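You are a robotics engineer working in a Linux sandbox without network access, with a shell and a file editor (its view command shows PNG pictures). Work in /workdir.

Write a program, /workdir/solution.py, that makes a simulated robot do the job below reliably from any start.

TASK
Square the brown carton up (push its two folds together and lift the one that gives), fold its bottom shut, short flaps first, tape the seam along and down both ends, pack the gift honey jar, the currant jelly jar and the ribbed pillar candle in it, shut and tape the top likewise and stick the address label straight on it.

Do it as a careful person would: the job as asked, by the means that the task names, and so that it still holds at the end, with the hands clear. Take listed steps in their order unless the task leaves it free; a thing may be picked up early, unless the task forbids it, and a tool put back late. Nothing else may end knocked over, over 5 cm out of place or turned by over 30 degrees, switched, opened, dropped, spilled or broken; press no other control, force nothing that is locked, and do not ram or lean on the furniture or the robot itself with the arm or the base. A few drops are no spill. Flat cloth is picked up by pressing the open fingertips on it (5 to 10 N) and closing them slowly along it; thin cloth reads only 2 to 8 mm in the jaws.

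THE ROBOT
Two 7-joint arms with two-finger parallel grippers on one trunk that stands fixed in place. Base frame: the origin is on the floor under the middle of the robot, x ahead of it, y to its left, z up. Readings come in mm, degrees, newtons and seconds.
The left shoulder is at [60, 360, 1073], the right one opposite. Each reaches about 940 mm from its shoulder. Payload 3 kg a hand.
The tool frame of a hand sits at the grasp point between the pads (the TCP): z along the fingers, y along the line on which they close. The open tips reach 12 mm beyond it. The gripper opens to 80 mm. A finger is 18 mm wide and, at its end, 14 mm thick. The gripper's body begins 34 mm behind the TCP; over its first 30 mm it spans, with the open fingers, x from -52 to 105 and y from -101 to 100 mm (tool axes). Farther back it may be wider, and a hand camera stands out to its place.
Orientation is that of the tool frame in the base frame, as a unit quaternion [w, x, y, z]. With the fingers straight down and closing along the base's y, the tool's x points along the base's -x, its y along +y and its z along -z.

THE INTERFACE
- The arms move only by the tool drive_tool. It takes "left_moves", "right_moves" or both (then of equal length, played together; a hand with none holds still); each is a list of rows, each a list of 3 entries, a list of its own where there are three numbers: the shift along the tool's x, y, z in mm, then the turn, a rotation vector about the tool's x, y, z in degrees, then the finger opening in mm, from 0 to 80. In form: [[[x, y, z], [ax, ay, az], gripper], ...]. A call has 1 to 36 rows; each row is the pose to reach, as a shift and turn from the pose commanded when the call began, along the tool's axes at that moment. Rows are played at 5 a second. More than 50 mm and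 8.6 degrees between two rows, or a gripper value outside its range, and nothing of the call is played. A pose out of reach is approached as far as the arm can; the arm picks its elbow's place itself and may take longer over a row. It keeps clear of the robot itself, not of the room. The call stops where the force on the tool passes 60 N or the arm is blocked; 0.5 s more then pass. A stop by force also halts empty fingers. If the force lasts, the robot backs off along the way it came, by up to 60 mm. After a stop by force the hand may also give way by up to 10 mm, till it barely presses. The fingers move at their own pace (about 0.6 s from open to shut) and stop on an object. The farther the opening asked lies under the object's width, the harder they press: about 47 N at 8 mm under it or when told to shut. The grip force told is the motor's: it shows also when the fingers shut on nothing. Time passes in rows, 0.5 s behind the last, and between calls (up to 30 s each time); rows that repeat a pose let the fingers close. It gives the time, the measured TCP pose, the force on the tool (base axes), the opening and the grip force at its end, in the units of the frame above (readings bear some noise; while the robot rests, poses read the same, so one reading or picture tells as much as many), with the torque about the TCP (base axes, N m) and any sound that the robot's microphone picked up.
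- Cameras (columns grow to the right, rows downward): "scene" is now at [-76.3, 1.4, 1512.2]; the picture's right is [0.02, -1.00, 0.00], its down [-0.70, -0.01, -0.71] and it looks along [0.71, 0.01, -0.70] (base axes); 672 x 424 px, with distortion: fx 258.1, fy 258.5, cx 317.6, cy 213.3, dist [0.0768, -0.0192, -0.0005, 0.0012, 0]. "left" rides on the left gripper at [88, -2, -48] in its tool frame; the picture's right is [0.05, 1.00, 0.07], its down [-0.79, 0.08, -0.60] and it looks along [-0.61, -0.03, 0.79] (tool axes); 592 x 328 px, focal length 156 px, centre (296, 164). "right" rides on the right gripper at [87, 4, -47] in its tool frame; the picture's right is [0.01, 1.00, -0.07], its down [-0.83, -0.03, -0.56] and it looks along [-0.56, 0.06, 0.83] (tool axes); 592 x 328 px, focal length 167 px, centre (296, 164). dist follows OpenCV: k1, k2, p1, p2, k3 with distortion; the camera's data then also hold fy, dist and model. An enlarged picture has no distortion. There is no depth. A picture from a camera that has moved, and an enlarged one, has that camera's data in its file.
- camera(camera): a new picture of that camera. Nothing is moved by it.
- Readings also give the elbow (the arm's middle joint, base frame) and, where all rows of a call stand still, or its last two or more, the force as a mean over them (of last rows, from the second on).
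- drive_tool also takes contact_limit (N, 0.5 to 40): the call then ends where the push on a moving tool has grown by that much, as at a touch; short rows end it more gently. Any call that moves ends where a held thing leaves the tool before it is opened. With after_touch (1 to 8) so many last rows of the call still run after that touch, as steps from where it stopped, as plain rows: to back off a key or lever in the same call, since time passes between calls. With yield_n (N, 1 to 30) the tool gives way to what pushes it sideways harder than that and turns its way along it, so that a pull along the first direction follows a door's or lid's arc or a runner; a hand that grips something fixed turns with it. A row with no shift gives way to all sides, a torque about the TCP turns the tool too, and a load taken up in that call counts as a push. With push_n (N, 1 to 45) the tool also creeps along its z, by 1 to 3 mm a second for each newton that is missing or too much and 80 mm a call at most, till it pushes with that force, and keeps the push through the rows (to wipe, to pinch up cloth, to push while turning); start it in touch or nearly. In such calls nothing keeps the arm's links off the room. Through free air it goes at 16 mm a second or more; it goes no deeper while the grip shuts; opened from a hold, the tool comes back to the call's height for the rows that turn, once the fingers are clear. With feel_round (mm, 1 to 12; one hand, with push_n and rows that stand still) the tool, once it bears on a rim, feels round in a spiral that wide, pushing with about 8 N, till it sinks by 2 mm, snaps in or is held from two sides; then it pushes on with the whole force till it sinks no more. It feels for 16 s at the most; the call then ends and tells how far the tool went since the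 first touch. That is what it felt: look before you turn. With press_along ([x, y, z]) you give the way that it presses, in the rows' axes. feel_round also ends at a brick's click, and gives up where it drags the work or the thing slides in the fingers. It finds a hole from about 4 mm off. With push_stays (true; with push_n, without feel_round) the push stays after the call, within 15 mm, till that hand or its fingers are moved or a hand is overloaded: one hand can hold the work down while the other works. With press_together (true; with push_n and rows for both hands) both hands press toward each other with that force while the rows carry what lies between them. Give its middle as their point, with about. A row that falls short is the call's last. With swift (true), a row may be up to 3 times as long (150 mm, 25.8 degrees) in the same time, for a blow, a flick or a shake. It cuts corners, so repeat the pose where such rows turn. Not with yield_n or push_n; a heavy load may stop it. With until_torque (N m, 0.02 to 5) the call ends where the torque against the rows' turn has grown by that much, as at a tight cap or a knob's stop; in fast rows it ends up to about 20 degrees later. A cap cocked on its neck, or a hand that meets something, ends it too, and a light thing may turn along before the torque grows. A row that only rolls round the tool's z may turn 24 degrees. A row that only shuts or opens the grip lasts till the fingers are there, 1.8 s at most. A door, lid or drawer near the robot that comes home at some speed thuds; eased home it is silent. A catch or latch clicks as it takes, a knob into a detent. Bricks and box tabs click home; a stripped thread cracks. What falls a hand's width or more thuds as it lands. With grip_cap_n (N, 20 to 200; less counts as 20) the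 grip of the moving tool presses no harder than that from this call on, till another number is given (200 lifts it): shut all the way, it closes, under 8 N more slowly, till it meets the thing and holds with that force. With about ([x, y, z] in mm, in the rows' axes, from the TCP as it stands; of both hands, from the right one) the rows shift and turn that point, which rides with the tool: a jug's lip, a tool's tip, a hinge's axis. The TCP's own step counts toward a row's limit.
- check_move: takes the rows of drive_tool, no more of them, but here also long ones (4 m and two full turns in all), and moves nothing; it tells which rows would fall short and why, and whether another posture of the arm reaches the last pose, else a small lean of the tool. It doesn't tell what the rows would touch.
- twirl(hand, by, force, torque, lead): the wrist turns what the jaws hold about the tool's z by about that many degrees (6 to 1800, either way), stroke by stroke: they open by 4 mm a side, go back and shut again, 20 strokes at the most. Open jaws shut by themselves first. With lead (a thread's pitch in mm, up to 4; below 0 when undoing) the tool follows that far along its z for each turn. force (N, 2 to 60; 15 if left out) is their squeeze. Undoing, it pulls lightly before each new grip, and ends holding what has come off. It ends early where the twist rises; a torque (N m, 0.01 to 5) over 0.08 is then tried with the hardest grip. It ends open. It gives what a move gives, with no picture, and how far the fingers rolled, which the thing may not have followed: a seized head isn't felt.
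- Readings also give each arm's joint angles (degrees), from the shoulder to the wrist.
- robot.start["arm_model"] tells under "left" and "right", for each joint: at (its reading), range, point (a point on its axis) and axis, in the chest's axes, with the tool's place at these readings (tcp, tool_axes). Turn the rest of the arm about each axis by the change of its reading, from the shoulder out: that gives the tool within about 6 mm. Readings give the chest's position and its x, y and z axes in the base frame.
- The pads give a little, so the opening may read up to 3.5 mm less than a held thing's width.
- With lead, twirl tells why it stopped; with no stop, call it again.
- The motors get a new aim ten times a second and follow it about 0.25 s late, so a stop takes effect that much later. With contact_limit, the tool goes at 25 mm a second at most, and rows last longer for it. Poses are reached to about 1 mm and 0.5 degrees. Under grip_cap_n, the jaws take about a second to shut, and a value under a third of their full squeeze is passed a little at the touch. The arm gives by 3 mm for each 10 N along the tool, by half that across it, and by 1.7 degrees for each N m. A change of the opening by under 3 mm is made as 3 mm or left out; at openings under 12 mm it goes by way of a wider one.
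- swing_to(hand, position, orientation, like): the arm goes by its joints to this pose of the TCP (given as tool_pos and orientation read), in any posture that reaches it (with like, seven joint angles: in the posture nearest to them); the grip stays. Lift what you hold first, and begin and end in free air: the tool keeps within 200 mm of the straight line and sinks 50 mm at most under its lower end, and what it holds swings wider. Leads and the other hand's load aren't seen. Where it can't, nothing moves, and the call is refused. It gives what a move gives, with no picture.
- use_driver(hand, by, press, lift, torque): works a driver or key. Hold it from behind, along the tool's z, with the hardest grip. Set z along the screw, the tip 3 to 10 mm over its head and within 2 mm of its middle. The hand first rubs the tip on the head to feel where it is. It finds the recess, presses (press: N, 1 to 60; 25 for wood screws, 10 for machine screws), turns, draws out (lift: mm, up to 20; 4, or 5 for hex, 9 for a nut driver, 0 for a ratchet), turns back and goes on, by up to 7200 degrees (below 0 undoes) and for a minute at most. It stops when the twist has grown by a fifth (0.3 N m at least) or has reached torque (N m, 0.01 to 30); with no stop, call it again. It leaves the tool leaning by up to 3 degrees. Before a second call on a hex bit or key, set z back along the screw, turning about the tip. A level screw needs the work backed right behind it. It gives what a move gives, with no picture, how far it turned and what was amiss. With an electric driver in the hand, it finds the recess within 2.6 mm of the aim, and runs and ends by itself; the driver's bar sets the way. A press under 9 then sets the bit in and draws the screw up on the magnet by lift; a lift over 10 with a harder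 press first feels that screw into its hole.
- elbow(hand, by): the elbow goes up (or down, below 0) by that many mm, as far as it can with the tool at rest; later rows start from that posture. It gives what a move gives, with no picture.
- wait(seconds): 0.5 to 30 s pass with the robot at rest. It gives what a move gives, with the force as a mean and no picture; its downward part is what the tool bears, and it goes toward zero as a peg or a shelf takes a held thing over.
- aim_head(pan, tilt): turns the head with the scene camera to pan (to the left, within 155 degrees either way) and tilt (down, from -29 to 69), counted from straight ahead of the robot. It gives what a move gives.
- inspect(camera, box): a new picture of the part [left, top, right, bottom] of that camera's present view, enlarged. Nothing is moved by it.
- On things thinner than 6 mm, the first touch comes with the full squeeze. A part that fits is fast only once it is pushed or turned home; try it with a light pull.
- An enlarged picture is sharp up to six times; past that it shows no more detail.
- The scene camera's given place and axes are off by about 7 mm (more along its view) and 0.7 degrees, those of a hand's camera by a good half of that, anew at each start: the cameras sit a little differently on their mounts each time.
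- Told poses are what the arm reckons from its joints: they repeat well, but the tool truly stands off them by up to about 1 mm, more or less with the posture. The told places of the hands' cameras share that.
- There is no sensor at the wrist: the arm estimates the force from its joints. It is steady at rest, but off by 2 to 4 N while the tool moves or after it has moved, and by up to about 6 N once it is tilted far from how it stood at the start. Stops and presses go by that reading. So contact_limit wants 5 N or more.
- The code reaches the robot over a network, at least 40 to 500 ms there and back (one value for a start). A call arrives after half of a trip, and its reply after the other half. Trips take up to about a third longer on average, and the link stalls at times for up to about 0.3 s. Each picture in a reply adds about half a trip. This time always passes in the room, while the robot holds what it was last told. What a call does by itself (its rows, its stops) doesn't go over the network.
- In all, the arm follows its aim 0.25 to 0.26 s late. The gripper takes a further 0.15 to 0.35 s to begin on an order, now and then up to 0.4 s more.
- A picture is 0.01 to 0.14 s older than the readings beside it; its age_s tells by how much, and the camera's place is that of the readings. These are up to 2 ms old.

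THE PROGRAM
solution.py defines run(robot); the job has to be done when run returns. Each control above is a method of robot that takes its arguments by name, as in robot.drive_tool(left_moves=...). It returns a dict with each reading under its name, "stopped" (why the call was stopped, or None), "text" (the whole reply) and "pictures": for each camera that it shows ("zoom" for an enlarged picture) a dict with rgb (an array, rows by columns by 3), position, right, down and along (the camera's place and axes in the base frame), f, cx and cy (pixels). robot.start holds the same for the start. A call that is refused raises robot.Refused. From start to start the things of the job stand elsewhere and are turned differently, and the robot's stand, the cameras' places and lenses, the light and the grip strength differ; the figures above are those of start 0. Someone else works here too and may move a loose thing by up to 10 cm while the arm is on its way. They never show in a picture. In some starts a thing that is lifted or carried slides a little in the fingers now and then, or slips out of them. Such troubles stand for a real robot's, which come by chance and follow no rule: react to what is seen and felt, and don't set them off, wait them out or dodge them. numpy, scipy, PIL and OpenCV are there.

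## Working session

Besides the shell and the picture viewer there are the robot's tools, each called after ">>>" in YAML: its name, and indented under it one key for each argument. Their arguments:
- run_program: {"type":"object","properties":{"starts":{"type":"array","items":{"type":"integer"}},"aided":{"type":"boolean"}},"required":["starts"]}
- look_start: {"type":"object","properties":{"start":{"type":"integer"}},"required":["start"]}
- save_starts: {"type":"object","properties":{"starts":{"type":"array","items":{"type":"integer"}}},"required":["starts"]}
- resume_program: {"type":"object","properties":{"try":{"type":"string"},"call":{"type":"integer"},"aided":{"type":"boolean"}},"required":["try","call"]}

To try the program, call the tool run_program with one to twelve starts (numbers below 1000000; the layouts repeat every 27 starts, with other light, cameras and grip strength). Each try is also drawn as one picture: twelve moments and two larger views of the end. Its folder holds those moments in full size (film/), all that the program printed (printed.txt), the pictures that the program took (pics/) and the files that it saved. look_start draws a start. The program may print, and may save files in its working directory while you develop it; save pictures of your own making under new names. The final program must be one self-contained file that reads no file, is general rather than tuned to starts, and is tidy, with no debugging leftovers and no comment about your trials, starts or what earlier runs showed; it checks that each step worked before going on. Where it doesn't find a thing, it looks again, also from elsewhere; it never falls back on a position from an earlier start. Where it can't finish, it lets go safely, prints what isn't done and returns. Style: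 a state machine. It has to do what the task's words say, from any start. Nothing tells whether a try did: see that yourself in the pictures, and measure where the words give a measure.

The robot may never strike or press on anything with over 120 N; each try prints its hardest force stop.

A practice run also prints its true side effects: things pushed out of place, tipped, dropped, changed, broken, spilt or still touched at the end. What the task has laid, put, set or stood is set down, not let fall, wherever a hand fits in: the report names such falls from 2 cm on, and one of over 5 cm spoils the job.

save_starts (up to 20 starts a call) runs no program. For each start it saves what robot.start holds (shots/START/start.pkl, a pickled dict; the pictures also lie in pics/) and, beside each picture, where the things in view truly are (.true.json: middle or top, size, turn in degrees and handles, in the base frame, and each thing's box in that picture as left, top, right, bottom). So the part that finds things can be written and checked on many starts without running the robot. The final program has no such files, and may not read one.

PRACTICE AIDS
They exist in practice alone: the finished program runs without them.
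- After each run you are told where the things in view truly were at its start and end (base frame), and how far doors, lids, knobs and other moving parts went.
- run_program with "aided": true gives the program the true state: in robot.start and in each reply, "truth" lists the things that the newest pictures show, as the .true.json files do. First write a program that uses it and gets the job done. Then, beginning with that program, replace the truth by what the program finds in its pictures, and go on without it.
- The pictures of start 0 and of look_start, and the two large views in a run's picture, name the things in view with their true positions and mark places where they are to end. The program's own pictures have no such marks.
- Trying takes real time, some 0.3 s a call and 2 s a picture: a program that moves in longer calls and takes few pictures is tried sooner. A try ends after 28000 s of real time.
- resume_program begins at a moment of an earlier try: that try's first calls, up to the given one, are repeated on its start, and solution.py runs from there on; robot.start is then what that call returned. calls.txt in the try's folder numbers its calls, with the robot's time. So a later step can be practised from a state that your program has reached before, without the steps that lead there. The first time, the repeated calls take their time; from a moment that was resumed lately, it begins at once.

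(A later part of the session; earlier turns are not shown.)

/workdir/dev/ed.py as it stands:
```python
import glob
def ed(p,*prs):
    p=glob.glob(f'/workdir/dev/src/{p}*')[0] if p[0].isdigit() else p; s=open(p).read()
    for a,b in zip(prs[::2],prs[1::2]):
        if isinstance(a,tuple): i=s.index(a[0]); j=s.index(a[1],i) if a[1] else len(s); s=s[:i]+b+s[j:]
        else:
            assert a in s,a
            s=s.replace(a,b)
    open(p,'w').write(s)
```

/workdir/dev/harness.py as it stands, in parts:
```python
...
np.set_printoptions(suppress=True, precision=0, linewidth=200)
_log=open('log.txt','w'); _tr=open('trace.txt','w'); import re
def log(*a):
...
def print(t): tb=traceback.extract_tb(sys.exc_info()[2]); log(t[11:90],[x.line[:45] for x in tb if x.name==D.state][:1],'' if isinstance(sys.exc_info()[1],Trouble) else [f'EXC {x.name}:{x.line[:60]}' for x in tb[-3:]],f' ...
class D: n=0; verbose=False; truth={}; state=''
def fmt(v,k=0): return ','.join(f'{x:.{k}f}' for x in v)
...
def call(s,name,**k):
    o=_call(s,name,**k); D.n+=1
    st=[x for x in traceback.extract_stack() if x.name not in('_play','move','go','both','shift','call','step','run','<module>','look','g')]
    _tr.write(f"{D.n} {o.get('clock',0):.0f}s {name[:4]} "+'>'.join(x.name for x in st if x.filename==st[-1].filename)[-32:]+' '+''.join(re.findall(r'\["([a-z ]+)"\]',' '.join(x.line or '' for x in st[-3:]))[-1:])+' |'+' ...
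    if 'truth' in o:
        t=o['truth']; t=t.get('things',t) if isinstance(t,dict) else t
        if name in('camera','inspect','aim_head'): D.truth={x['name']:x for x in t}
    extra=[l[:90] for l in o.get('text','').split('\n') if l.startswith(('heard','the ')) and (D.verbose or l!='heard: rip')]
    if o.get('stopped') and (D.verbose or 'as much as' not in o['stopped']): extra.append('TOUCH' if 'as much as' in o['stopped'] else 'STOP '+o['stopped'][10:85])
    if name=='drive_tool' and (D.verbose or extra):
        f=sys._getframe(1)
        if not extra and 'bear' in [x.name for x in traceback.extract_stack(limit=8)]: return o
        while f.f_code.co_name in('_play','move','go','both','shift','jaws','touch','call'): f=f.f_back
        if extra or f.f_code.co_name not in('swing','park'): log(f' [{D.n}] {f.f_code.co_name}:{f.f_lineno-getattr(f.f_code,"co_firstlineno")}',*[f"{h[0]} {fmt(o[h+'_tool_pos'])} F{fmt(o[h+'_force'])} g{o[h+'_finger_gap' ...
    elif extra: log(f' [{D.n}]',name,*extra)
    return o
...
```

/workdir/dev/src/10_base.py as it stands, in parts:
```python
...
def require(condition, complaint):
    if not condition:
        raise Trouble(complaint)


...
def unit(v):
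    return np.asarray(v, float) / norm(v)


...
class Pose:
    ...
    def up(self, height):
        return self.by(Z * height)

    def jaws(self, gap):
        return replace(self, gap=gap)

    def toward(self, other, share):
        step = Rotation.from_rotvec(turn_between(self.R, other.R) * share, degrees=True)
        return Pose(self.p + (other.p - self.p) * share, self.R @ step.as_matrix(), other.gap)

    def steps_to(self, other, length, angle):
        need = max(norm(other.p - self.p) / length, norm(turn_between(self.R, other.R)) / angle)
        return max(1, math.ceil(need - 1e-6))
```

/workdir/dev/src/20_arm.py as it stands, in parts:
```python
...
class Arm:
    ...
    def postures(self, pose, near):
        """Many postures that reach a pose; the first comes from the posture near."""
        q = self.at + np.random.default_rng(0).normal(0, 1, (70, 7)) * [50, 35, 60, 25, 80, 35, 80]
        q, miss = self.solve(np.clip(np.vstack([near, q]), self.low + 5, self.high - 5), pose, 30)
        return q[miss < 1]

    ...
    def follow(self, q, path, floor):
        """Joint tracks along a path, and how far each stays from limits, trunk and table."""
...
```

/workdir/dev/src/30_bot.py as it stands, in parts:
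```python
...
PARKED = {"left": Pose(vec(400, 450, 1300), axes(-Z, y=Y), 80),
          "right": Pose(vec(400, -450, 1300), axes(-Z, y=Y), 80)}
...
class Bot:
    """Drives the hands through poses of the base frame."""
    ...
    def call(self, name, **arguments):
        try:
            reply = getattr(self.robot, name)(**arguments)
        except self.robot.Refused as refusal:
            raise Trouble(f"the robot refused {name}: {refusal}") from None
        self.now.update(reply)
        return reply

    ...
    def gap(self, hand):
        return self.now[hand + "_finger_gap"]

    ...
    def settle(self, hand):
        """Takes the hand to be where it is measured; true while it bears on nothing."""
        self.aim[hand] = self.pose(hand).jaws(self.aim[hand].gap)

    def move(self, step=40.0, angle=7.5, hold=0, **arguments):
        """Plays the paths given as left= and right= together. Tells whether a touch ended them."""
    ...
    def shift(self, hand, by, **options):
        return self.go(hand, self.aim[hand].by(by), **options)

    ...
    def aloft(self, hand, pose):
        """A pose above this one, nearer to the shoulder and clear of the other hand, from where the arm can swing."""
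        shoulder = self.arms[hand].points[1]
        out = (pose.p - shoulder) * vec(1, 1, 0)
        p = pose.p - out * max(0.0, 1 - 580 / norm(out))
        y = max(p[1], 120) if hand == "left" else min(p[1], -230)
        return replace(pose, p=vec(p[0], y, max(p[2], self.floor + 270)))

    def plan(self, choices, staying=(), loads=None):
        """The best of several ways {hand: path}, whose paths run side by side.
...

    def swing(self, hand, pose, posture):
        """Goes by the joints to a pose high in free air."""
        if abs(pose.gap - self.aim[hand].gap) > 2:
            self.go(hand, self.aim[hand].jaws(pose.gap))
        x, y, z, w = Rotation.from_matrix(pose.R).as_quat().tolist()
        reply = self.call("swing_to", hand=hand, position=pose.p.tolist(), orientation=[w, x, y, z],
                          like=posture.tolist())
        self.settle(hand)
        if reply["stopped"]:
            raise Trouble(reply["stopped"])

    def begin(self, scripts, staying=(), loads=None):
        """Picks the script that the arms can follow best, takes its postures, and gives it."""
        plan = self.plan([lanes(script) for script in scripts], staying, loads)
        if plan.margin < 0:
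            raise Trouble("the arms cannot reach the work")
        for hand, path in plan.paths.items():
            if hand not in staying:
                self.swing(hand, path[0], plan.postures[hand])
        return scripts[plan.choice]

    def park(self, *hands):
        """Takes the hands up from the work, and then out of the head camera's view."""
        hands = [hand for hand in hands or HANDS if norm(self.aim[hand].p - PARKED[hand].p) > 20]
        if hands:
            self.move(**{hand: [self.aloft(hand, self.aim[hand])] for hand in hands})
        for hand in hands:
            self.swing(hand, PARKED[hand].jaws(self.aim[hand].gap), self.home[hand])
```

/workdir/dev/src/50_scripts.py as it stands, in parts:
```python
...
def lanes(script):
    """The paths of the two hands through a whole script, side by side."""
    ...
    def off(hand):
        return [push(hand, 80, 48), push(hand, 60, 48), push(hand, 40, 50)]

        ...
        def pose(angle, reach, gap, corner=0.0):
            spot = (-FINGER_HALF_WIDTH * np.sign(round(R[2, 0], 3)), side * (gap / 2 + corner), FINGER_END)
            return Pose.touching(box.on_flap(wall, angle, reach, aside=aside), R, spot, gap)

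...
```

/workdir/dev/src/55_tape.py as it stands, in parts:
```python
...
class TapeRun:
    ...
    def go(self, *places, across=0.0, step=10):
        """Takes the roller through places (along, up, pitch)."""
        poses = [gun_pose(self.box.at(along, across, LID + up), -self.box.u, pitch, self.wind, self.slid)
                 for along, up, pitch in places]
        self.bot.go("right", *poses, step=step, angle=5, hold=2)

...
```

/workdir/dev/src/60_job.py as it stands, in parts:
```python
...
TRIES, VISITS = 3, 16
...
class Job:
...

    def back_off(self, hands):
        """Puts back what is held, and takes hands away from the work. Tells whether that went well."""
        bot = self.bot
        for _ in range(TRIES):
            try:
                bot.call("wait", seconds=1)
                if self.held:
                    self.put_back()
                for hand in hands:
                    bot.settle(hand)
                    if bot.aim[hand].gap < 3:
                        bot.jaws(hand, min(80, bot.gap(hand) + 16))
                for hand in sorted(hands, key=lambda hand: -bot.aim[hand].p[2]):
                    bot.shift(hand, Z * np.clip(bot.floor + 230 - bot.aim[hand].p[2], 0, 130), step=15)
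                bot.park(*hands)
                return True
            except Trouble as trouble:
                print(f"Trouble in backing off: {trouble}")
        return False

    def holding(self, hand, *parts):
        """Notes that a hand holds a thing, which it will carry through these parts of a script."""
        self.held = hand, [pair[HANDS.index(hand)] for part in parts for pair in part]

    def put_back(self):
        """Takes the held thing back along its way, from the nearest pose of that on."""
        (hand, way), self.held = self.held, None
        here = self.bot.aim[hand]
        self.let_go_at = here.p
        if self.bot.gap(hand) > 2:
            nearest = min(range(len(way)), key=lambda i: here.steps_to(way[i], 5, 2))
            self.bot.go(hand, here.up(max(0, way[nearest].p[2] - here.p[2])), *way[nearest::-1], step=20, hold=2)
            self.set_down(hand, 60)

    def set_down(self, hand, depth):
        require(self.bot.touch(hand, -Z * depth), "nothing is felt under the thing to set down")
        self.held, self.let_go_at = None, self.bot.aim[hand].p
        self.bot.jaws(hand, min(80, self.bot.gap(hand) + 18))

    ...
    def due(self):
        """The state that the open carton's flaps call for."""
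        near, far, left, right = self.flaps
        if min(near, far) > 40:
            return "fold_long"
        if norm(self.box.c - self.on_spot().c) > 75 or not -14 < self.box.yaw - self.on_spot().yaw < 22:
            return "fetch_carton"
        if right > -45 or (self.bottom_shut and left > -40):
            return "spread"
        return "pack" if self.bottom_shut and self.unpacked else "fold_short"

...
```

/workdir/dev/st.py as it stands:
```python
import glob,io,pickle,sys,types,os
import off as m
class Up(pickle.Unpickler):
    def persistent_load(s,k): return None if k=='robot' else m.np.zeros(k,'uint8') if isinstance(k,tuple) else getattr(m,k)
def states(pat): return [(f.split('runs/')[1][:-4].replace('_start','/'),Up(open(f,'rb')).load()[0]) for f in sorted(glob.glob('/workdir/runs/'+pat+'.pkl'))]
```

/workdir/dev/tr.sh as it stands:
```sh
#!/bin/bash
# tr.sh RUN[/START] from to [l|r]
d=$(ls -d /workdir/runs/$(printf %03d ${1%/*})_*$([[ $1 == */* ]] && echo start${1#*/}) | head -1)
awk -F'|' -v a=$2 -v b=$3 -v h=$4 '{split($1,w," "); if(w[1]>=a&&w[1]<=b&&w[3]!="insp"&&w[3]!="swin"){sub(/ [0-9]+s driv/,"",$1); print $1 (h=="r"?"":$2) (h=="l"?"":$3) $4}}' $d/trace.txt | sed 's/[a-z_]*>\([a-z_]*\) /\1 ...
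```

```bash
cd /workdir/dev; ./tr.sh 94/84 250 275; grep -n "swin" ../runs/094_start84/trace.txt | sed -n '/^25[0-9]\|^26[0-9]/p'; sed -n '/fold_long/,$p' ../runs/094_start84/log.txt | cut -c1-220 | head -30; grep -n "def long_flaps_script" -A32 src/50_scripts.py; cat b.py
```

```text
250 bear l* 635,-94,934 F-2,-2,19 T0,0.5,-0.1 g0/0 r 625,-209,930 F3,2,21 T-0.2,0.2,0.1 g79.8/0 
251 fold_long behind right l 637,-93,934 F0,1,18 T-0.2,0.5,-0.1 g0/0 r* 643,-302,942 F1,-2,2 T0.1,0.1,0.2 g80/0 
252 gently fold right l 637,-94,934 F3,-2,19 T0,0.7,0 g0/0 r* 697,-198,935 F2,0,9 T-0.2,0.1,0.2 g0/0 
253 bear l 637,-94,934 F4,-2,19 T0,0.7,0 g0/0 r* 696,-198,934 F1,1,14 T-0.2,0.2,0.2 g0/0 
254 bear l 637,-94,934 F4,-2,19 T0,0.7,0 g0/0 r* 696,-198,934 F0,1,17 T-0.2,0.2,0.2 g0/0 
255 fold_long release l* 606,-70,1041 F0,3,-2 T-0.5,0.2,-0.1 g59.8/0 r 697,-199,934 F0,2,17 T-0.3,0.2,0.1 g0/0 
256 gently fork l* 588,-107,931 F0,2,7 T-0.2,0.2,-0.2 g36.5/0 r 696,-199,934 F-1,0,17 T-0.3,0.2,0.2 g0/0 
257 bear l* 588,-107,931 F-1,3,13 T-0.2,0.2,-0.2 g36.5/0 r 697,-199,934 F-1,0,17 T-0.3,0.2,0.1 g0/0 
258 bear l* 588,-107,931 F-2,4,16 T-0.1,0.3,-0.1 g36.5/0 r 696,-200,934 F-1,0,17 T-0.3,0.2,0.1 g0/0 
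259 fold_long leave l 588,-108,931 F-2,3,15 T-0.2,0.4,-0.3 g36.5/0 r* 636,-315,1082 F1,0,1 T-0.1,0,0.1 g0/0 
260 park l 588,-108,931 F-2,2,15 T-0.2,0.4,-0.2 g36.5/0 r* 636,-315,1082 F1,-1,2 T-0.1,0.1,0 g0/0 
261 476s wait back_off l 588,-108,931 F-2,2,15 T-0.2,0.4,-0.2 g36.5/1 r 636,-315,1082 F1,-1,2 T-0.1,0.1,0 g0/0 
262 jaws l 588,-108,931 F-2,2,15 T-0.2,0.3,-0.2 g36.5/0 r* 636,-315,1083 F1,-1,2 T-0.1,0.1,-0.1 g16.0/0 
263 back_off l 588,-108,931 F-2,2,15 T-0.2,0.3,-0.2 g36.5/0 r* 636,-315,1083 F1,-1,2 T-0.1,0.1,0 g16.0/0 
264 back_off l* 589,-107,1021 F1,1,0 T-0.4,0.5,-0.1 g36.3/0 r 636,-315,1082 F1,0,1 T-0.2,0,0 g16.0/0 
265 park l* 494,121,1061 F-1,0,0 T-0.2,0.2,-0.2 g36.3/0 r* 636,-315,1082 F-1,-1,2 T0,-0.1,0.1 g16.0/0 
270 spread>swing l* 400,450,1300 F0,2,1 T-0.3,0.2,0 g44.3/0 r 400,-450,1300 F2,1,1 T0,0,-0.1 g16.0/0 
272 spread>swing l 545,120,1069 F-1,3,0 T-0.5,0.2,-0.1 g44.3/0 r* 400,-450,1300 F0,0,2 T0,-0.2,0.1 g0/0 
274 spread approach l* 675,-42,1041 F0,1,-1 T-0.3,0.3,-0.2 g44.3/0 r* 626,-322,1051 F0,0,2 T0.1,-0.2,0.1 g0/0 
275 reach straddle l* 676,-43,986 F0,1,0 T-0.1,0.4,0 g44.3/0 r 626,-322,1051 F0,0,2 T0,-0.2,0.1 g0/0 
266:266 485s swin back_off>park>swing  | l* 400,450,1300 F1,1,-1 T-0.3,0.3,0 g36.3/0 | r 636,-315,1082 F0,-1,1 T0,0.1,0.1 g16.0/0 | 
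267:267 489s swin back_off>park>swing  | l 400,450,1300 F0,2,1 T-0.3,0.2,0 g36.3/0 | r* 400,-450,1300 F2,1,1 T0,0,-0.2 g16.0/0 | 
=fold_long@239
fold_long: the robot refused swing_to: it found no way there; nothing moved ['bot.park("right")']  @260
=find_carton@267
   upri 677,-138,-30,88 [nan,nan,nan,nan] tilt 90 e -4,2,0,2 [43,34,50,35] fit 0.35
=spread@269
spread: the left hand finds nothing firm to press on ['bot.bear("left", 18)']  @284
=find_carton@292
   upri 673,-146,-29,88 [nan,nan,nan,nan] tilt 90 e -2,2,0,1 [34,34,52,35] fit 0.43
=spread@294
spread: the left hand finds nothing firm to press on ['bot.bear("left", 18)']  @309
=find_carton@317
   upri 671,-152,-28,88 [nan,nan,nan,nan] tilt 90 e -2,1,-0,1 [23,35,52,35] fit 0.47
=spread@319
spread: the left hand finds nothing firm to press on ['bot.bear("left", 18)']  @334
== end @342 t=704
    end  ('627,-231,868', -28.0, 90) ('665,-159,911', -28.0)
198:def long_flaps_script(box, flaps, sides, pitch):
199-    """Folds the long flaps over the short ones, which the right hand keeps down, since creases spring back.
200-
201-    One hand or the other holds the carton all the time; the left ends holding both long flaps.
202-    """
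203-    def scooping(wall, side, aside, pitch, spread):
204-        """The flap lies between the jaws of a leaning hand, whose outer finger lifts it and folds it over."""
205-        out = box.out(wall)
206-        R = turn(out, pitch) @ axes(leaning(out, 33), y=out * side)
207-
208-        def pose(angle, reach, gap, corner=0.0):
209-            spot = (-FINGER_HALF_WIDTH * np.sign(round(R[2, 0], 3)), side * (gap / 2 + corner), FINGER_END)
210-            return Pose.touching(box.on_flap(wall, angle, reach, aside=aside), R, spot, gap)
211-
212-        lifting = [pose(angle, FLAP, 80).by(R[:, 2] * 28) for angle in np.linspace(spread - 5, -33, 4) if spread < -28]
213-        poses = lifting + [pose(-15, 56, 70), pose(0, 58, 60), pose(20, 58, 44), pose(40, 55, 40), pose(57, 54, 40),
214-                           pose(72, 40, 30, FINGER_THICKNESS), pose(90, 40, 0, FINGER_THICKNESS)]
215-        first = poses[0].by(out * (32 if lifting else 6))
216-        return [first.up(70), first], poses + [poses[-1].up(-5)]
217-
218-    fork = partial(fork_pose, box)
219-    behind_left, left = scooping(LEFT, sides[0], -55, -pitch, flaps[2])
220-    behind_right, right = scooping(RIGHT, sides[1], 60, 0, flaps[3])
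221-    keeper = Pose(box.at(0, -77.5, LONG_HINGE[1] + FINGER_END), axes(-Z, x=-box.v), 80)
222-    return {
223-        "approach": [(behind_left[0], keeper.up(110)), (behind_left[1], keeper.up(60))],
224-        "keep": rights([keeper.up(-2)]),
225-        "fold left": lefts(left),
226-        "behind right": rights([keeper.by(Z * 45 - box.v * 45)] + behind_right),
227-        "fold right": rights(right),
228-        "release": lefts([left[-1].by(Z * 70 + box.v * 40), fork(12, 60, 50)]),
229-        "fork": lefts([fork(12, 60), fork(30, 60), fork(45, 50), fork(60, 36), fork(75, 36), fork(90, 36),
230-                       fork(90, 36, -6)]),
#!/usr/bin/env python3
"""b.py [-r run state] [-s stop] [-v st1,st2(=2)] [-n (no aid)] : build the dev solution.py"""
import sys,glob,base64,os,py_compile
a=sys.argv[1:]; saved=[]; first=''; stop=''; verb={}; aid=True
while a:
    if a[0]=='-r':
        rn,_,sn=a[1].partition('/'); d=glob.glob('/workdir/runs/%03d_*%s'%(int(rn),sn and 'start'+sn))[0]; f=sorted(glob.glob(f'{d}/st_*{a[2]}.pkl' if not a[2].isdigit() else f'{d}/st_{int(a[2]):04d}_*.pkl'))[-1]
        saved.append(base64.b64encode(open(f,'rb').read()).decode()); print('resume',os.path.basename(d),'call',int(os.path.basename(f).split('_')[1])); a=a[3:]
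    elif a[0]=='-s': stop=a[1]; a=a[2:]
    elif a[0]=='-v': verb={x.split('=')[0]:int((x+'=1').split('=')[1]) for x in a[1].split(',')}; a=a[2:]
    elif a[0]=='-f': first=a[1]; a=a[2:]
    elif a[0]=='-n': aid=False; a=a[1:]
src=''.join(open(f).read() for f in sorted(glob.glob('/workdir/dev/src/*.py')))+open('/workdir/dev/harness.py').read()
if aid: src+=open('/workdir/dev/aid.py').read()
if os.path.exists('/workdir/dev/x.py'): src+=open('/workdir/dev/x.py').read()
open('/workdir/solution.py','w').write(src+f'SAVED={saved!r}; STOP_AT={stop!r}; START={first!r}; VERBOSE={verb!r}\n'); py_compile.compile('/workdir/solution.py',doraise=True)
from lint import lint
print(lint(open('/workdir/solution.py').read()) or 'ok')
```

```bash
cd /workdir/dev; diff <(cat bak/src_090/*.py) <(cat src/*.py) | grep -c . ; diff <(cat bak/src_090/*.py) <(cat src/*.py) | grep -n -i "carry\|grip\|Good(" | head; grep -n "def carry_script" -A42 src/50_scripts.py; cat src/35_things.py | sed -n 1,67p; sed -n '/clear_way\|pack/,$p' ../runs/094_start93/log.txt | cut -c1-200 | tail -32
```

```text
219
179:>         bot.jaws(hand, 0, grip_cap_n=25)
267:def carry_script(hand, start, goal, spin, lift):
268-    """A hand takes a thing from above at start, lifts it, and carries it to goal, turning it by spin."""
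269-    end = Pose(goal, turn(Z, spin) @ start.R, 0)
270-    midway = Pose((start.p + goal) / 2, turn(Z, spin / 2) @ start.R, 0)
271-    return {"approach": only(hand, [start.by(-start.R[:, 2] * 40 + Z * 80).jaws(80), start.up(60).jaws(80)]),
272-            "reach": only(hand, [start.up(30).jaws(66), start.jaws(66)]),
273-            "lift": only(hand, [start.up(15)]),
274-            "carry": only(hand, [start.up(lift), midway.up(lift), end.up(lift)]),
275-            "lower": only(hand, [end.up(14)]),
276-            "leave": only(hand, [end.up(40).jaws(62)])}
277-
278-
279-def righting_script(hand, good, fallen, lean, yaw):
280-    """A hand that leans toward the top of a fallen good takes it, swings it upright and turns it by yaw.
281-
282-    With no lean it only turns the good, to get at it better. Of fallen, c is the middle and u points to the top.
283-    """
284-    R = axes(leaning(fallen.u, lean), x=fallen.u * np.sign(45 - lean))
285-    tip, rise = (90, good.top / 2 + 8 - good.body) if lean else (0, 0)
286-    grasp = Pose.touching(fallen.at(8), R, (0, 0, 5), 0)
287-    end = Pose.touching(fallen.at(up=rise), turn(Z, yaw) @ turn(fallen.v, -tip) @ R, (0, 0, 5), 0)
288-    before, after = (pose.by(-pose.R[:, 2] * 60).jaws(80) for pose in (grasp, end))
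289-    return {"approach": only(hand, [before.up(70), before]),
290-            "reach": only(hand, [grasp.jaws(80)]),
291-            "carry": only(hand, [grasp.up(15), grasp.up(35), end.up(25), end.up(14)]),
292-            "leave": only(hand, [end.jaws(80), after, after.up(80)])}
293-
294-
295-def nudged(flat, wall, offset, travel):
296-    """Where the flat carton ends when its far (LEFT) or right (FAR) edge is pushed, offset from the middle."""
297-    angle = math.degrees(travel * offset / 110 ** 2)
298-    middle = flat.at(80) - turn(Z, angle / 2) @ Box(flat.c, flat.yaw).out(wall) * travel
299-    return Box(middle - heading(flat.yaw + angle) * 80, flat.yaw + angle, flat.corner)
300-
301-
302-def flat_edge(flat, wall, offset):
303-    out = Box(flat.c, flat.yaw).out(wall)
304-    return flat.at(80, 0, 2) + out * (191 if wall[0] else 132) + np.cross(Z, out) * offset
305-
306-
307-def nudge_script(flat, wall, offset, travel):
308-    """The open right hand leans over the flat carton and draws it along by an edge."""
309-    def fingers(travel, gap=0.0):


# ---------------------------------------------------------------- the things of the job

CARD = 3.7
HALF_LENGTH, HALF_WIDTH = 113.6, 83.0
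SHORT_HINGE, LONG_HINGE = (110.0, 44.0), (79.6, 48.0)
FLAP = 82.0
LID = 51.5
ON_FLAPS, ON_BOTTOM = 128.5, 50.5
FINGER_END, FINGER_HALF_WIDTH, FINGER_THICKNESS = 12.0, 9.0, 14.0
WALLS = NEAR, FAR, LEFT, RIGHT = (-1, 0), (1, 0), (0, 1), (0, -1)

# How far the flaps of these four walls are folded inward, at stages of the work.
UPRIGHT, ONE_OUT, FLARED = (0, 0, 0, 0), (0, 0, 0, -68), (-18, 0, -54, -68)
SPRUNG, SHUT = (57, 57, 30, 25), (90, 90, 90, 90)


@dataclass(frozen=True, eq=False)
class Box:
    """The carton: the middle of its walls, the way its seam runs (u, away from the robot), its corner angle."""
    c: np.ndarray
    yaw: float
    corner: float = 90.0

    @property
    def u(self):
        return heading(self.yaw)

    @property
    def v(self):
        return heading(self.yaw + 90)

    def at(self, along=0.0, across=0.0, up=0.0):
        return self.c + self.u * along + heading(self.yaw + self.corner) * across + Z * up

    def holds(self, point):
        return abs((point - self.c) @ self.u) < HALF_LENGTH and abs((point - self.c) @ self.v) < HALF_WIDTH

    def out(self, side):
        """The outward normal of a wall."""
        return side[0] * heading(self.yaw + self.corner - 90) + side[1] * self.v

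    def on_flap(self, side, angle, reach, face=CARD, aside=0.0):
        """A point of a wall's upper flap, when that is folded inward by angle; face is 0 on its inside."""
        if side[0]:
            hinge = self.at(side[0] * SHORT_HINGE[0], aside, SHORT_HINGE[1])
        else:
            hinge = self.at(aside, side[1] * LONG_HINGE[0], LONG_HINGE[1])
        out = self.out(side)
        return hinge + (Z * cos(angle) - out * sin(angle)) * reach + (out * cos(angle) + Z * sin(angle)) * face


@dataclass(frozen=True)
class Good:
    """A thing to pack: the radius and height of its round top, the height of the grip, the radius of its body."""
    name: str
    radius: float
    top: float
    grip: float
    body: float


GOODS = HONEY, JELLY, CANDLE = (Good("honey jar", 22, 70, 66, 25), Good("jelly jar", 22, 70, 66, 25),
                                Good("pillar candle", 23.5, 55, 56, 23.5))
LABEL_HALF_LENGTH, LABEL_HALF_WIDTH, LABEL_HEIGHT = 57.0, 38.0, 75.5
GUN_HUB, GUN_HANDLE, GUN_BUTT = (37, 8, 53), (-88, -18, 29), -152.0
   plan -1/0 margin -inf
   upri 654,-178,-28,92 [nan,nan,nan,nan] tilt 90 e 0,0,1,0 [-19,1,-54,-72] fit 0.51
=pack@318
   upri 654,-177,-28,92 [nan,nan,nan,nan] tilt 90 e 0,-1,1,0 [-19,1,-56,-72] fit 0.51
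=pack@338
   plan -1/0 margin -inf
   plan -1/0 margin -inf
 [348] carry:16 l 781,77,937 F3,-0,-2 g23 STOP  row 5 (left hand): the held thing left the tool; the commanded pose is now
pack: stopped in row 5 (left hand): the held thing left the tool; the commanded ['self.move_aside(waiting[-1], self.carton_ball']  @348
=find_good@354
   good hon [795.0, 52.0, 788.0]38 FAIL
   good hon [795.0, 52.0, 788.0]38 FAIL
   fallen 815,53,772 335 [([795.0, 52.0, 788.0], -124.0, 38)]
=stand_good@359
   plan -1/0 margin -inf
stand_good: the arms cannot reach the work ['script = bot.begin([script for script in scri']  @359
=find_good@362
   good hon [795.0, 52.0, 788.0]38 FAIL
   good hon [795.0, 52.0, 788.0]38 FAIL
   fallen 815,53,772 335 [([795.0, 52.0, 788.0], -124.0, 38)]
=stand_good@367
   plan -1/0 margin -inf
stand_good: the arms cannot reach the work ['script = bot.begin([script for script in scri']  @367
=find_good@370
   good hon [795.0, 52.0, 788.0]38 FAIL
   good hon [795.0, 52.0, 788.0]38 FAIL
   fallen 815,53,772 335 [([795.0, 52.0, 788.0], -124.0, 38)]
=stand_good@375
   plan -1/0 margin -inf
stand_good: the arms cannot reach the work ['script = bot.begin([script for script in scri']  @375
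== end @378 t=827
    end  ('689,-104,797', -28.0, 90) ('651,-176,755', -28.0)
```

```bash
cd /workdir/dev; for d in ../runs/08[3-9]_* ../runs/09[04]_*; do l=$(grep -h "left the\|leaves\|slip\|STOP" $d/log.txt | cut -c1-150 | head -3); [ -n "$l" ] && echo "$(basename $d): $l"; done
```

```text
084_start0:  [38] carry:17 l 652,-60,900 F-1,-0,0 g25 STOP  row 4 (left hand): the held thing left the tool; the commanded pose is now
clear_way: stopped in row 4 (left hand): the held thing left the tool; the comm ['self.move_aside(min(self.in_way, key=lambda g']  @38
084_start4:  [271] put_back:6 r 784,-572,873 F0,3,-0 g0 heard: thud STOP  row 14 (right hand): the held thing left the tool; the commanded pose is n
backing off: stopped in row 14 (right hand): the held thing left the tool; the  []  @271
086_start13:  [272] climb:20 r 813,-259,1126 F1,1,1 g0 heard: snap, thud STOP  row 6 (right hand): the held thing left the tool; the commanded pose is no
tape: stopped in row 6 (right hand): the held thing left the tool; the commande ['run.climb()']  @272
087_start10:  [376] stand_good:6 r 688,-252,848 F2,4,2 g80 STOP  row 12 (right hand): the force on the tool passed its limit at 72 N (the r
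087_start12:  [168] fetch_gun:16 r 750,-632,904 F-0,1,1 g0 STOP  row 7 (right hand): the held thing left the tool; the commanded pose is no
fetch_gun: stopped in row 7 (right hand): the held thing left the tool; the com ['bot.both(script["lift"], step=20)']  @168
 [243] tape:16 r 644,-495,1068 F-0,-0,1 g0 heard: thud STOP  row 24 (right hand): the held thing left the tool; the commanded pose is n
090_start58:  [115] square:5 l 593,-25,753 F-1,0,0 g40 r 771,-344,766 F-0,-1,-2 g80 STOP  row 3 (left hand): the force on the tool passed its limit at 60 N (the re
 [148] square:7 l 595,-47,755 F-5,3,2 g40 r 713,-269,909 F1,-2,-1 g80 STOP  row 12 (left hand): the force on the tool passed its limit at 60 N (the re
094_start84:  [41] carry:15 l 597,12,811 F-0,1,-2 g41 STOP  row 3 (left hand): the held thing left the tool; the commanded pose is now
clear_way: stopped in row 3 (left hand): the held thing left the tool; the comm ['self.move_aside(min(self.in_way, key=lambda g']  @41
094_start85:  [71] carry:16 l 647,35,892 F1,-1,-1 g20 STOP  row 4 (left hand): the held thing left the tool; the commanded pose is now
clear_way: stopped in row 4 (left hand): the held thing left the tool; the comm ['self.move_aside(min(self.in_way, key=lambda g']  @71
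094_start89:  [481] carry:15 r 654,78,821 F0,-0,-3 g41 STOP  row 3 (right hand): the held thing left the tool; the commanded pose is no
pack: stopped in row 3 (right hand): the held thing left the tool; the commande ['self.carry(good, place, scripts)']  @481
094_start93:  [348] carry:16 l 781,77,937 F3,-0,-2 g23 STOP  row 5 (left hand): the held thing left the tool; the commanded pose is now
pack: stopped in row 5 (left hand): the held thing left the tool; the commanded ['self.move_aside(waiting[-1], self.carton_ball']  @348
094_start98:  [377] carry:16 r 643,-142,923 F-0,-1,-1 g26 STOP  row 4 (right hand): the held thing left the tool; the commanded pose is no
pack: stopped in row 4 (right hand): the held thing left the tool; the commande ['self.carry(good, place, scripts)']  @377
```

```bash
cd /workdir/dev; cp -r src bak/src_094; cat > e1.py <<'E'
from ed import ed
ed('30', ('    def swing(self, hand, pose, posture):','    def begin(self'), '''    def swing(self, hand, pose, posture, detours=3):
        """Goes by the joints to a pose high in free air. Where the arm finds no way, it sets out from farther off."""
        if abs(pose.gap - self.aim[hand].gap) > 2:
            self.go(hand, self.aim[hand].jaws(pose.gap))
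        x, y, z, w = Rotation.from_matrix(pose.R).as_quat().tolist()
        try:
            reply = self.call("swing_to", hand=hand, position=pose.p.tolist(), orientation=[w, x, y, z],
                              like=posture.tolist())
        except Trouble as refusal:
            require(detours, str(refusal))
            self.shift(hand, 90 * unit(PARKED[hand].p + 100 * X - self.aim[hand].p))
            return self.swing(hand, pose, posture, detours - 1)
        self.settle(hand)
        require(not reply["stopped"], reply["stopped"])

''',
'''        if hands:
            self.move(**{hand: [self.aloft(hand, self.aim[hand])] for hand in hands})
        for hand in hands:
''','''        if hands:
            with suppress(Trouble):
                self.move(**{hand: [self.aloft(hand, self.aim[hand])] for hand in hands})
        for hand in hands:
            require(self.aim[hand].p[2] > self.floor + 200, f"the {hand} hand does not get clear of the work")
''')
E
grep -h -i "refused" ../runs/0[4-9]*/log.txt | cut -c1-260 | sort | uniq -c | sort -rn | head; sed -n 1,40p src/10_base.py
```

```text
      2 <run_path>.Trouble: the robot refused swing_to: it found no way there; nothing moved
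      2     raise Trouble(f"the robot refused {name}: {refusal}") from None
      1 turn_over: the robot refused swing_to: it found no way there; nothing moved ['script = bot.begin(scripts)']  @269
      1 take_label: the robot refused swing_to: it found no way there; nothing moved ['self.labelling = script = bot.begin([label_sc']  @657
      1 fold_long: the robot refused swing_to: it found no way there; nothing moved ['bot.park("right")']  @260
      1 Refused: it found no way there; nothing moved
"""Sets a flat carton up, tapes its bottom, packs three goods, tapes its top and labels it.

The job is a state machine (class Job). Lengths are in mm, angles in degrees, forces in N,
places in the robot's base frame.
"""
import math
from collections import Counter
from contextlib import suppress
from dataclasses import dataclass, replace
from functools import cached_property, partial
from itertools import islice, permutations, product

import cv2
import numpy as np
from scipy import ndimage
from scipy.optimize import least_squares
from scipy.spatial.transform import Rotation

HANDS = ("left", "right")
X, Y, Z = np.eye(3)


class Trouble(Exception):
    """A step did not go as it should."""


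def require(condition, complaint):
    if not condition:
        raise Trouble(complaint)


# ---------------------------------------------------------------- geometry

def vec(*values):
    return np.array(values, float)


def norm(v):
    return float(np.linalg.norm(v))
```

```bash
cd /workdir/dev; sed -i 's/self.floor + 200/self.floor + 120/' e1.py; cat >> e1.py <<'E'
ed('60', ('    def back_off(self, hands):','    def holding(self'), '''    def back_off(self, hands):
        """Puts back what is held, and takes hands away from the work. Tells whether that went well."""
        bot = self.bot

        def let_go(hand):
            bot.settle(hand)
            require(not self.held or self.held[0] != hand, "the held thing has not been set down")
            if bot.aim[hand].gap < 3:
                bot.jaws(hand, min(80, bot.gap(hand) + 16))

        def rise(hand):
            bot.shift(hand, Z * np.clip(bot.floor + 230 - bot.aim[hand].p[2], 0, 130), step=15)

        def goes_well(action, *arguments):
            try:
                action(*arguments)
                return True
            except Trouble as trouble:
                print(f"Trouble in backing off: {trouble}")
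                return False

        for _ in range(TRIES):
            outcomes = [goes_well(partial(bot.call, "wait", seconds=1)), not self.held or goes_well(self.put_back)]
            upper_first = sorted(hands, key=lambda hand: -bot.aim[hand].p[2])
            outcomes += [goes_well(action, hand) for action in (let_go, rise, bot.park) for hand in upper_first]
            if all(outcomes):
                return True
        return False

''', ('    def put_back(self):','    def set_down(self'), '''    def put_back(self):
        """Takes the held thing back along its way, from the nearest pose of that on, as far as it goes."""
        bot, (hand, way) = self.bot, self.held
        here = bot.aim[hand]
        if bot.gap(hand) > 2:
            nearest = min(range(len(way)), key=lambda i: here.steps_to(way[i], 5, 2))
            with suppress(Trouble):
                bot.go(hand, here.up(max(0, way[nearest].p[2] - here.p[2])), *way[nearest::-1], step=20, hold=2)
            bot.call("wait", seconds=1)
        if bot.gap(hand) > 2:
            self.set_down(hand, bot.aim[hand].p[2] - self.eyes.table)
        self.held, self.let_go_at = None, bot.aim[hand].p

''', '''        if min(near, far) > 40:
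''','''        if min(near, far) > 40 or min(near, far, left) > 20:
''')
E
python e1.py; python - <<'E'
s=open('/workdir/dev/harness.py').read()
s=s.replace("    if 'truth' in o:\n","    if name in('drive_tool','swing_to','elbow'): _jt.write(f\"{D.n} {fmt(o['left_joint angles'])} | {fmt(o['right_joint angles'])} | {fmt(o['right_tool_pos'])}\\n\"); _jt.flush()\n    if 'truth' in o:\n",1).replace("_tr=open('trace.txt','w');","_tr=open('trace.txt','w'); _jt=open('joints.txt','w');")
open('/workdir/dev/harness.py','w').write(s)
E
python lint.py 20; python b.py -r 94/95 515 -r 94/84 267 -s check_tape
```

```text
[]
resume 094_start95 call 515
resume 094_start84 call 267
ok
```

>>> resume_program:
  try: "094_start95"
  call: 515
  aided: true

```text
start 95: the program ran to its end; ended at 1284 s after 89 calls; force stops 0; side effects: none; picture: runs/095_start95/film.png
truly, at the start (base frame, mm): brown carton middle [738.0, -308.0, 733.0], turned -87.0 degrees; gift honey jar middle [664.0, -61.0, 766.0], turned 17.0 degrees; brown carton inside top [696.0, -310.0, 815.0], turned -87.0 degrees; currant jelly jar middle [886.0, 61.0, 766.0], turned -82.0 degrees; ribbed pillar candle middle [720.0, 119.0, 761.0], turned 103.0 degrees; address label middle [851.0, -83.0, 807.0], turned -108.0 degrees; brown carton back bottom flap middle [659.0, -472.0, 743.0], turned to 0.0 degrees (shut 90.0, open 0.0); brown carton front bottom flap middle [650.0, -313.0, 733.0], turned to 0.0 degrees (shut 90.0, open 0.0); brown carton left bottom flap middle [652.0, -282.0, 740.0], turned to 0.0 degrees (shut 90.0, open 0.0); brown carton back wall middle [748.0, -467.0, 743.0], turned to 178.0 degrees (shut 90.0, open 0.0); brown carton left wall middle [736.0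, -277.0, 740.0], turned to 2.0 degrees (shut 90.0, open 0.0); brown carton back top flap middle [836.0, -462.0, 743.0], turned to 0.0 degrees (shut 90.0, open 0.0); brown carton front top flap middle [827.0, -302.0, 733.0], turned to 0.0 degrees (shut 90.0, open 0.0); brown carton left top flap middle [821.0, -273.0, 740.0], turned to 0.0 degrees (shut 90.0, open 0.0); parcel string ball middle [821.0, 262.0, 761.0], turned -94.0 degrees
truly, at the end (base frame, mm): brown carton middle [720.0, -118.0, 781.0], turned -30.0 degrees; gift honey jar middle [717.0, -219.0, 773.0], turned -166.0 degrees; brown carton inside top [678.0, -189.0, 739.0], turned -30.0 degrees; currant jelly jar middle [637.0, -164.0, 773.0], turned -49.0 degrees; ribbed pillar candle middle [701.0, -154.0, 765.0], turned 137.0 degrees; address label middle [851.0, -83.0, 807.0], turned -108.0 degrees
truly, parts that move: brown carton back bottom flap turns from 90 (shut) to 0 (open) degrees: 0 at the start, -5.3 to 90.3 on the way, 90 at the end; brown carton front bottom flap turns from 90 (shut) to 0 (open) degrees: 0 at the start, -135.2 to 90.3 on the way, 90 at the end; brown carton left bottom flap turns from 90 (shut) to 0 (open) degrees: 0 at the start, -0.8 to 114.4 on the way, 89.7 at the end; brown carton back wall turns from 90 (shut) to 0 (open) degrees: 178 at the start, 45 to 178 on the way, 91.7 at the end; brown carton left wall turns from 90 (shut) to 0 (open) degrees: 2 at the start, 2 to 135 on the way, 88.3 at the end; brown carton back top flap turns from 90 (shut) to 0 (open) degrees: 0 at the start, -133 to 90.3 on the way, 90.2 at the end; brown carton front top flap turns from 90 (shut) to 0 (open) degrees: 0 at the start, -97.8 to 90.3 on the way, 90.3 at the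 end; brown carton left top flap turns from 90 (shut) to 0 (open) degrees: 0 at the start, -30.3 to 101 on the way, 90 at the end
```

>>> resume_program:
  try: "094_start84"
  call: 267
  aided: true

```text
start 84: the program ran to its end; ended at 657 s after 62 calls; force stops 0; side effects: none; picture: runs/096_start84/film.png
truly, at the start (base frame, mm): brown carton middle [680.0, -236.0, 741.0], turned -79.0 degrees; gift honey jar middle [690.0, -37.0, 774.0], turned 170.0 degrees; brown carton inside top [639.0, -245.0, 823.0], turned -79.0 degrees; currant jelly jar middle [639.0, 101.0, 774.0], turned -45.0 degrees; ribbed pillar candle middle [598.0, 13.0, 769.0], turned 45.0 degrees; address label middle [861.0, -31.0, 815.0], turned -98.0 degrees; brown carton back bottom flap middle [625.0, -411.0, 751.0], turned to 0.0 degrees (shut 90.0, open 0.0); brown carton front bottom flap middle [593.0, -254.0, 741.0], turned to 0.0 degrees (shut 90.0, open 0.0); brown carton left bottom flap middle [591.0, -224.0, 748.0], turned to 0.0 degrees (shut 90.0, open 0.0); brown carton back wall middle [712.0, -393.0, 751.0], turned to 178.0 degrees (shut 90.0, open 0.0); parcel string ball middle [786.0, 276.0, 770.0], turned -72.0 degrees; brown carton left wall middle [674.0, -207.0, 748.0], turned to 2.0 degrees (shut 90.0, open 0.0); brown carton back top flap middle [799.0, -375.0, 751.0], turned to 0.0 degrees (shut 90.0, open 0.0)
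truly, at the end (base frame, mm): brown carton middle [647.0, -159.0, 868.0], turned -35.0 degrees; gift honey jar middle [671.0, 170.0, 775.0], turned 170.0 degrees; brown carton inside top [695.0, -92.0, 911.0], turned -35.0 degrees; currant jelly jar middle [661.0, 74.0, 775.0], turned -45.0 degrees; ribbed pillar candle middle [585.0, 170.0, 769.0], turned 45.0 degrees; address label middle [861.0, -31.0, 815.0], turned -98.0 degrees
truly, parts that move: brown carton back bottom flap turns from 90 (shut) to 0 (open) degrees: 0 at the start, -4.4 to 90.3 on the way, 51.2 at the end; brown carton front bottom flap turns from 90 (shut) to 0 (open) degrees: 0 at the start, -135.7 to 90.3 on the way, 35.5 at the end; brown carton left bottom flap turns from 90 (shut) to 0 (open) degrees: 0 at the start, -0.5 to 116.1 on the way, 87.6 at the end; brown carton back wall turns from 90 (shut) to 0 (open) degrees: 178 at the start, 45 to 178 on the way, 89.6 at the end; brown carton left wall turns from 90 (shut) to 0 (open) degrees: 2 at the start, 2 to 135 on the way, 90.4 at the end; brown carton back top flap turns from 90 (shut) to 0 (open) degrees: 0 at the start, -0.5 to 3 on the way, 0 at the end; brown carton left top flap turns from 90 (shut) to 0 (open) degrees: 0 at the start, 0 to 0 on the way, 0 at the end; brown carton front top flap turns from 90 (shut) to 0 (open) degrees: 0 at the start, -2.4 to 2.6 on the way, 1 at the end
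```

```bash
cd /workdir/runs; cut -c1-200 095*/log.txt; awk 'NR%4==1 || NR>52' 095*/joints.txt | cut -d'|' -f1- | sed 's/ .* | \(.* | \)/ \1/' | head -36; cut -c1-200 096*/log.txt; cd ../dev; ./tr.sh 96 268 285
```

```text
=tape@515
 [571] cut:3 r 492,-81,952 F-3,0,-6 g22 heard: snap
tape: the right hand fell short ['bot.both(script["back"], step=30)']  @574
=find_gun@585
=return_gun@587
=find_gun@600
== check_tape @602 t=1282
    end  ('720,-118,781', -30.0, 90) ('678,-189,739', -30.0)
516 -74,36,52,127,77,65,25 | 619,-411,959
520 -62,33,62,119,90,51,31 | 706,-276,1056
524 -60,36,60,118,90,51,28 | 705,-276,1030
528 -41,56,49,92,79,48,42 | 818,-273,972
532 -43,55,50,92,79,47,46 | 818,-273,986
536 -44,49,52,93,79,47,47 | 821,-274,1044
540 -48,45,56,104,86,46,33 | 775,-246,1031
544 -50,43,58,109,90,45,29 | 752,-233,1031
548 -50,43,58,109,90,45,29 | 751,-232,1031
552 -53,40,61,114,95,45,25 | 723,-216,1031
556 -64,29,75,134,113,47,12 | 610,-148,1031
560 -111,-28,149,157,162,96,-75 | 412,-31,858
564 -111,-30,150,156,162,97,-75 | 412,-33,851
568 -115,-18,144,157,152,88,-51 | 441,-52,903
569 -118,-13,144,156,147,83,-40 | 461,-63,928
570 -119,-11,142,155,143,81,-30 | 480,-74,944
571 -120,-11,140,154,141,80,-23 | 492,-81,952
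572 -117,-8,141,156,145,79,-27 | 466,-67,952
573 -131,-53,96,113,58,77,-52 | 599,-554,967
574 -164,-83,91,75,84,91,-55 | 700,-712,917
576 -164,-83,91,75,84,91,-55 | 701,-711,917
578 -163,-96,90,76,97,88,-55 | 702,-712,814
579 -164,-96,90,75,96,88,-55 | 701,-712,814
580 -164,-96,90,75,96,88,-55 | 702,-712,814
581 -164,-82,92,75,82,90,-55 | 701,-711,924
582 -164,-82,92,75,82,90,-55 | 700,-710,924
583 -164,-82,92,75,82,90,-55 | 701,-710,924
584 -139,-75,77,109,72,97,-67 | 568,-639,1041
585 -15,-34,0,118,0,96,-15 | 400,-450,1300
588 -15,-34,0,118,0,96,-15 | 400,-450,1300
589 -17,-3,-20,132,36,29,-64 | 529,-701,1061
590 -28,36,-7,113,86,19,-110 | 573,-734,801
591 -28,44,-5,106,88,18,-111 | 597,-734,762
592 -28,44,-5,106,87,18,-111 | 598,-734,762
593 -16,10,-21,117,41,32,-65 | 597,-735,1052
594 -19,37,-14,74,31,44,-42 | 786,-739,1082
=find_carton@267
   upri 677,-137,-30,88 [nan,nan,nan,nan] tilt 90 e -4,2,0,2 [50,33,27,35] fit 0.34
=fold_long@269
fold_long: the right hand finds nothing firm to press on ['bot.bear("right", 26)']  @282
=find_carton@289
   upri 692,-111,-30,88 [nan,nan,nan,nan] tilt 90 e -4,3,0,2 [44,54,30,35] fit 0.44
=fold_long@291
   upri 696,-95,-35,92 [90,nan,90,90] tilt 90 e -1,0,0,-1 [0,90,3,-0] fit 0.48
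=find_gun@311
=fetch_gun@313
   plan 0/3 margin -24
fetch_gun: the arms cannot reach the work ['self.taping = script = bot.begin([tape_script']  @313
=find_gun@316
=fetch_gun@318
   plan 0/3 margin -24
fetch_gun: the arms cannot reach the work ['self.taping = script = bot.begin([tape_script']  @318
=find_gun@320
=fetch_gun@322
   plan 0/3 margin -24
fetch_gun: the arms cannot reach the work ['self.taping = script = bot.begin([tape_script']  @322
== end @327 t=656
    end  ('647,-159,868', -35.0, 90) ('695,-92,911', -35.0)
270 fold_long>swing l* 400,450,1300 F-1,1,1 T-0.2,0.3,0 g70.3/0 r 400,-450,1300 F1,-2,1 T0.2,-0.1,0 g16.0/0 
272 fold_long>swing l 544,120,1069 F1,1,0 T-0.1,0.4,-0.2 g70.3/0 r* 400,-450,1300 F0,-1,2 T0,-0.1,0.1 g79.8/0 
274 fold_long approach l* 668,-39,1001 F0,1,2 T-0.2,0.5,-0.1 g70.3/0 r* 635,-202,987 F0,-1,3 T0.1,-0.2,0 g79.8/0 
275 gently keep l 668,-39,1001 F0,1,2 T-0.1,0.6,-0.1 g70.3/0 r* 635,-202,926 F1,1,2 T-0.2,0.1,0.1 g79.8/0 
276 bear l 668,-39,1001 F0,1,2 T-0.1,0.6,-0.1 g70.3/0 r* 636,-203,920 F1,0,5 T0.1,0,0.2 g79.8/0 
277 bear l 668,-39,1001 F0,1,2 T-0.1,0.6,-0.1 g70.3/0 r* 636,-202,914 F0,0,4 T0.1,0,0.2 g79.8/0 
278 bear l 668,-39,1001 F0,1,2 T-0.1,0.6,-0.1 g70.3/0 r* 636,-202,908 F1,0,5 T0.2,0.1,-0.1 g79.8/0 
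279 bear l 668,-39,1001 F0,1,2 T-0.1,0.6,-0.1 g70.3/0 r* 635,-202,902 F2,0,5 T0.1,0.2,0.1 g79.8/0 
280 bear l 668,-39,1001 F0,1,2 T-0.1,0.6,-0.1 g70.3/0 r* 636,-202,897 F0,-1,6 T0.2,0,0.1 g79.8/0 
281 bear l 668,-39,1001 F1,0,1 T-0.1,0.6,-0.2 g70.3/0 r* 636,-203,891 F2,1,6 T0.1,0.1,0.1 g79.8/0 
282 bear l 668,-39,1001 F1,0,1 T-0.1,0.6,-0.2 g70.3/0 r* 636,-202,886 F1,0,7 T0.1,-0.1,0.1 g79.8/0 
283 546s wait goes_well l 668,-39,1001 F1,0,1 T-0.1,0.6,-0.2 g70.3/0 r 636,-202,886 F1,1,7 T0.1,-0.1,0.1 g79.8/0 
284 back_off>rise l* 668,-39,1030 F2,1,1 T-0.3,0.6,-0.2 g70.3/0 r 635,-202,886 F0,0,7 T0.1,-0.1,0.1 g79.8/0 
285 back_off>rise l 668,-39,1029 F1,2,0 T-0.5,0.6,-0.1 g70.3/0 r* 636,-202,1014 F0,0,1 T0.1,0.1,0 g79.8/0 
```

```bash
cd /workdir/dev; cat > t18.py <<'E'
"""plans of saved states: margin and nearness to the shoulder's singular posture"""
from st import *
import off,collections
from off import *
class Got(Exception): pass
def begin(s,scripts,staying=(),loads=None):
    p=s.plan([lanes(x) for x in scripts],staying,loads); o=[]
    for h in p.paths:
        path=p.paths[h]; fine=[a.toward(b,i/n) for a,b in zip(path,path[1:]) for n in [a.steps_to(b,35,9)] for i in range(1,n+1)]
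        q=s.arms[h].follow(p.postures[h][None],[path[0]]+fine,s.floor)[0][0]
        o.append(f"{h[0]}{np.hypot(q[:,1],np.abs(q[:,2])-90).min():.0f}")
    raise Got(f"{p.margin:.0f}"+''.join(o))
Bot.begin=begin
out=collections.defaultdict(list)
for st in sys.argv[2:]:
  for n,j in states(sys.argv[1]+'/st_????_'+st):
    try: getattr(j,st)()
    except Got as g: out[st].append(str(g))
    except Exception as e: pass
  print(st,*out[st])
E
time python t18.py '094_*' fetch_gun square stand_up spread fold_short fold_long turn_over take_label
```

```text
fetch_gun 11l70r59 17l74r23 15l72r51 19l82r21 12l70r57 18l76r17 11l70r72 17l84r18 7l72r22 14l82r24 11l70r9 10l75r63 16l81r11 9l69r61 18l83r16 13l80r64 17l83r23 17l72r21 20l77r20 10l70r56 16l83r27
square 14l61r83 15l38r86 19l49r76 22l66r78 22l63r83 21l49r83 15l20r85 13l30r86 22l62r76 22l60r79 18l35r80 22l50r71
stand_up 15r70 22r78 16r83 11r78 16r75 20r10 19r71 22r85 17r19 18r20 21r85 17r82
spread 22l88r43 22l66r29 22l88r32 22l88r57 22l87r42 22l88r42 22l74r41 22l64r41 22l87r32 22l69r35 22l86r44 22l71r36 22l87r38 22l68r36 22l88r32 22l70r30 22l88r25 22l76r36 22l86r44 22l69r32 22l77r41 22l75r33 22l83r39 22l68r39 22l81r27 22l69r34
fold_short 20l61r57 18l69r80 21l60r64 17l58r69 17l62r65 17l61r55 17l63r55 18l74r72 18l61r58 19l69r75 21l64r60 20l66r67 17l68r27 17l72r53 16l71r75 21l60r67 19l63r69 21l61r66 19l66r72 18l62r60 17l65r56 20l65r39 20l66r75
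fold_long 16l59r19 20l62r31 16l64r23 16l59r22 20l78r34 16l56r23 19l60r28 16l56r23 20l80r34 16l59r28 20l78r30 16l54r20 16l60r26 20l64r38 16l58r23 19l79r27 16l79r24 20l83r32 16l55r24 20l58r31 16l57r22 20l80r28
turn_over 6l73r63 7l66r61 6l66r67 8l63r61 8l76r74 9l63r56 10l79r61 8l75r56 6l86r64 7l66r78 8l63r62
take_label 22l31 22l47 22l55 22l53 22l34 22l47 22l62 22l54 22l56
real	2m11.884s
user	1m58.371s
sys	0m10.381s
```

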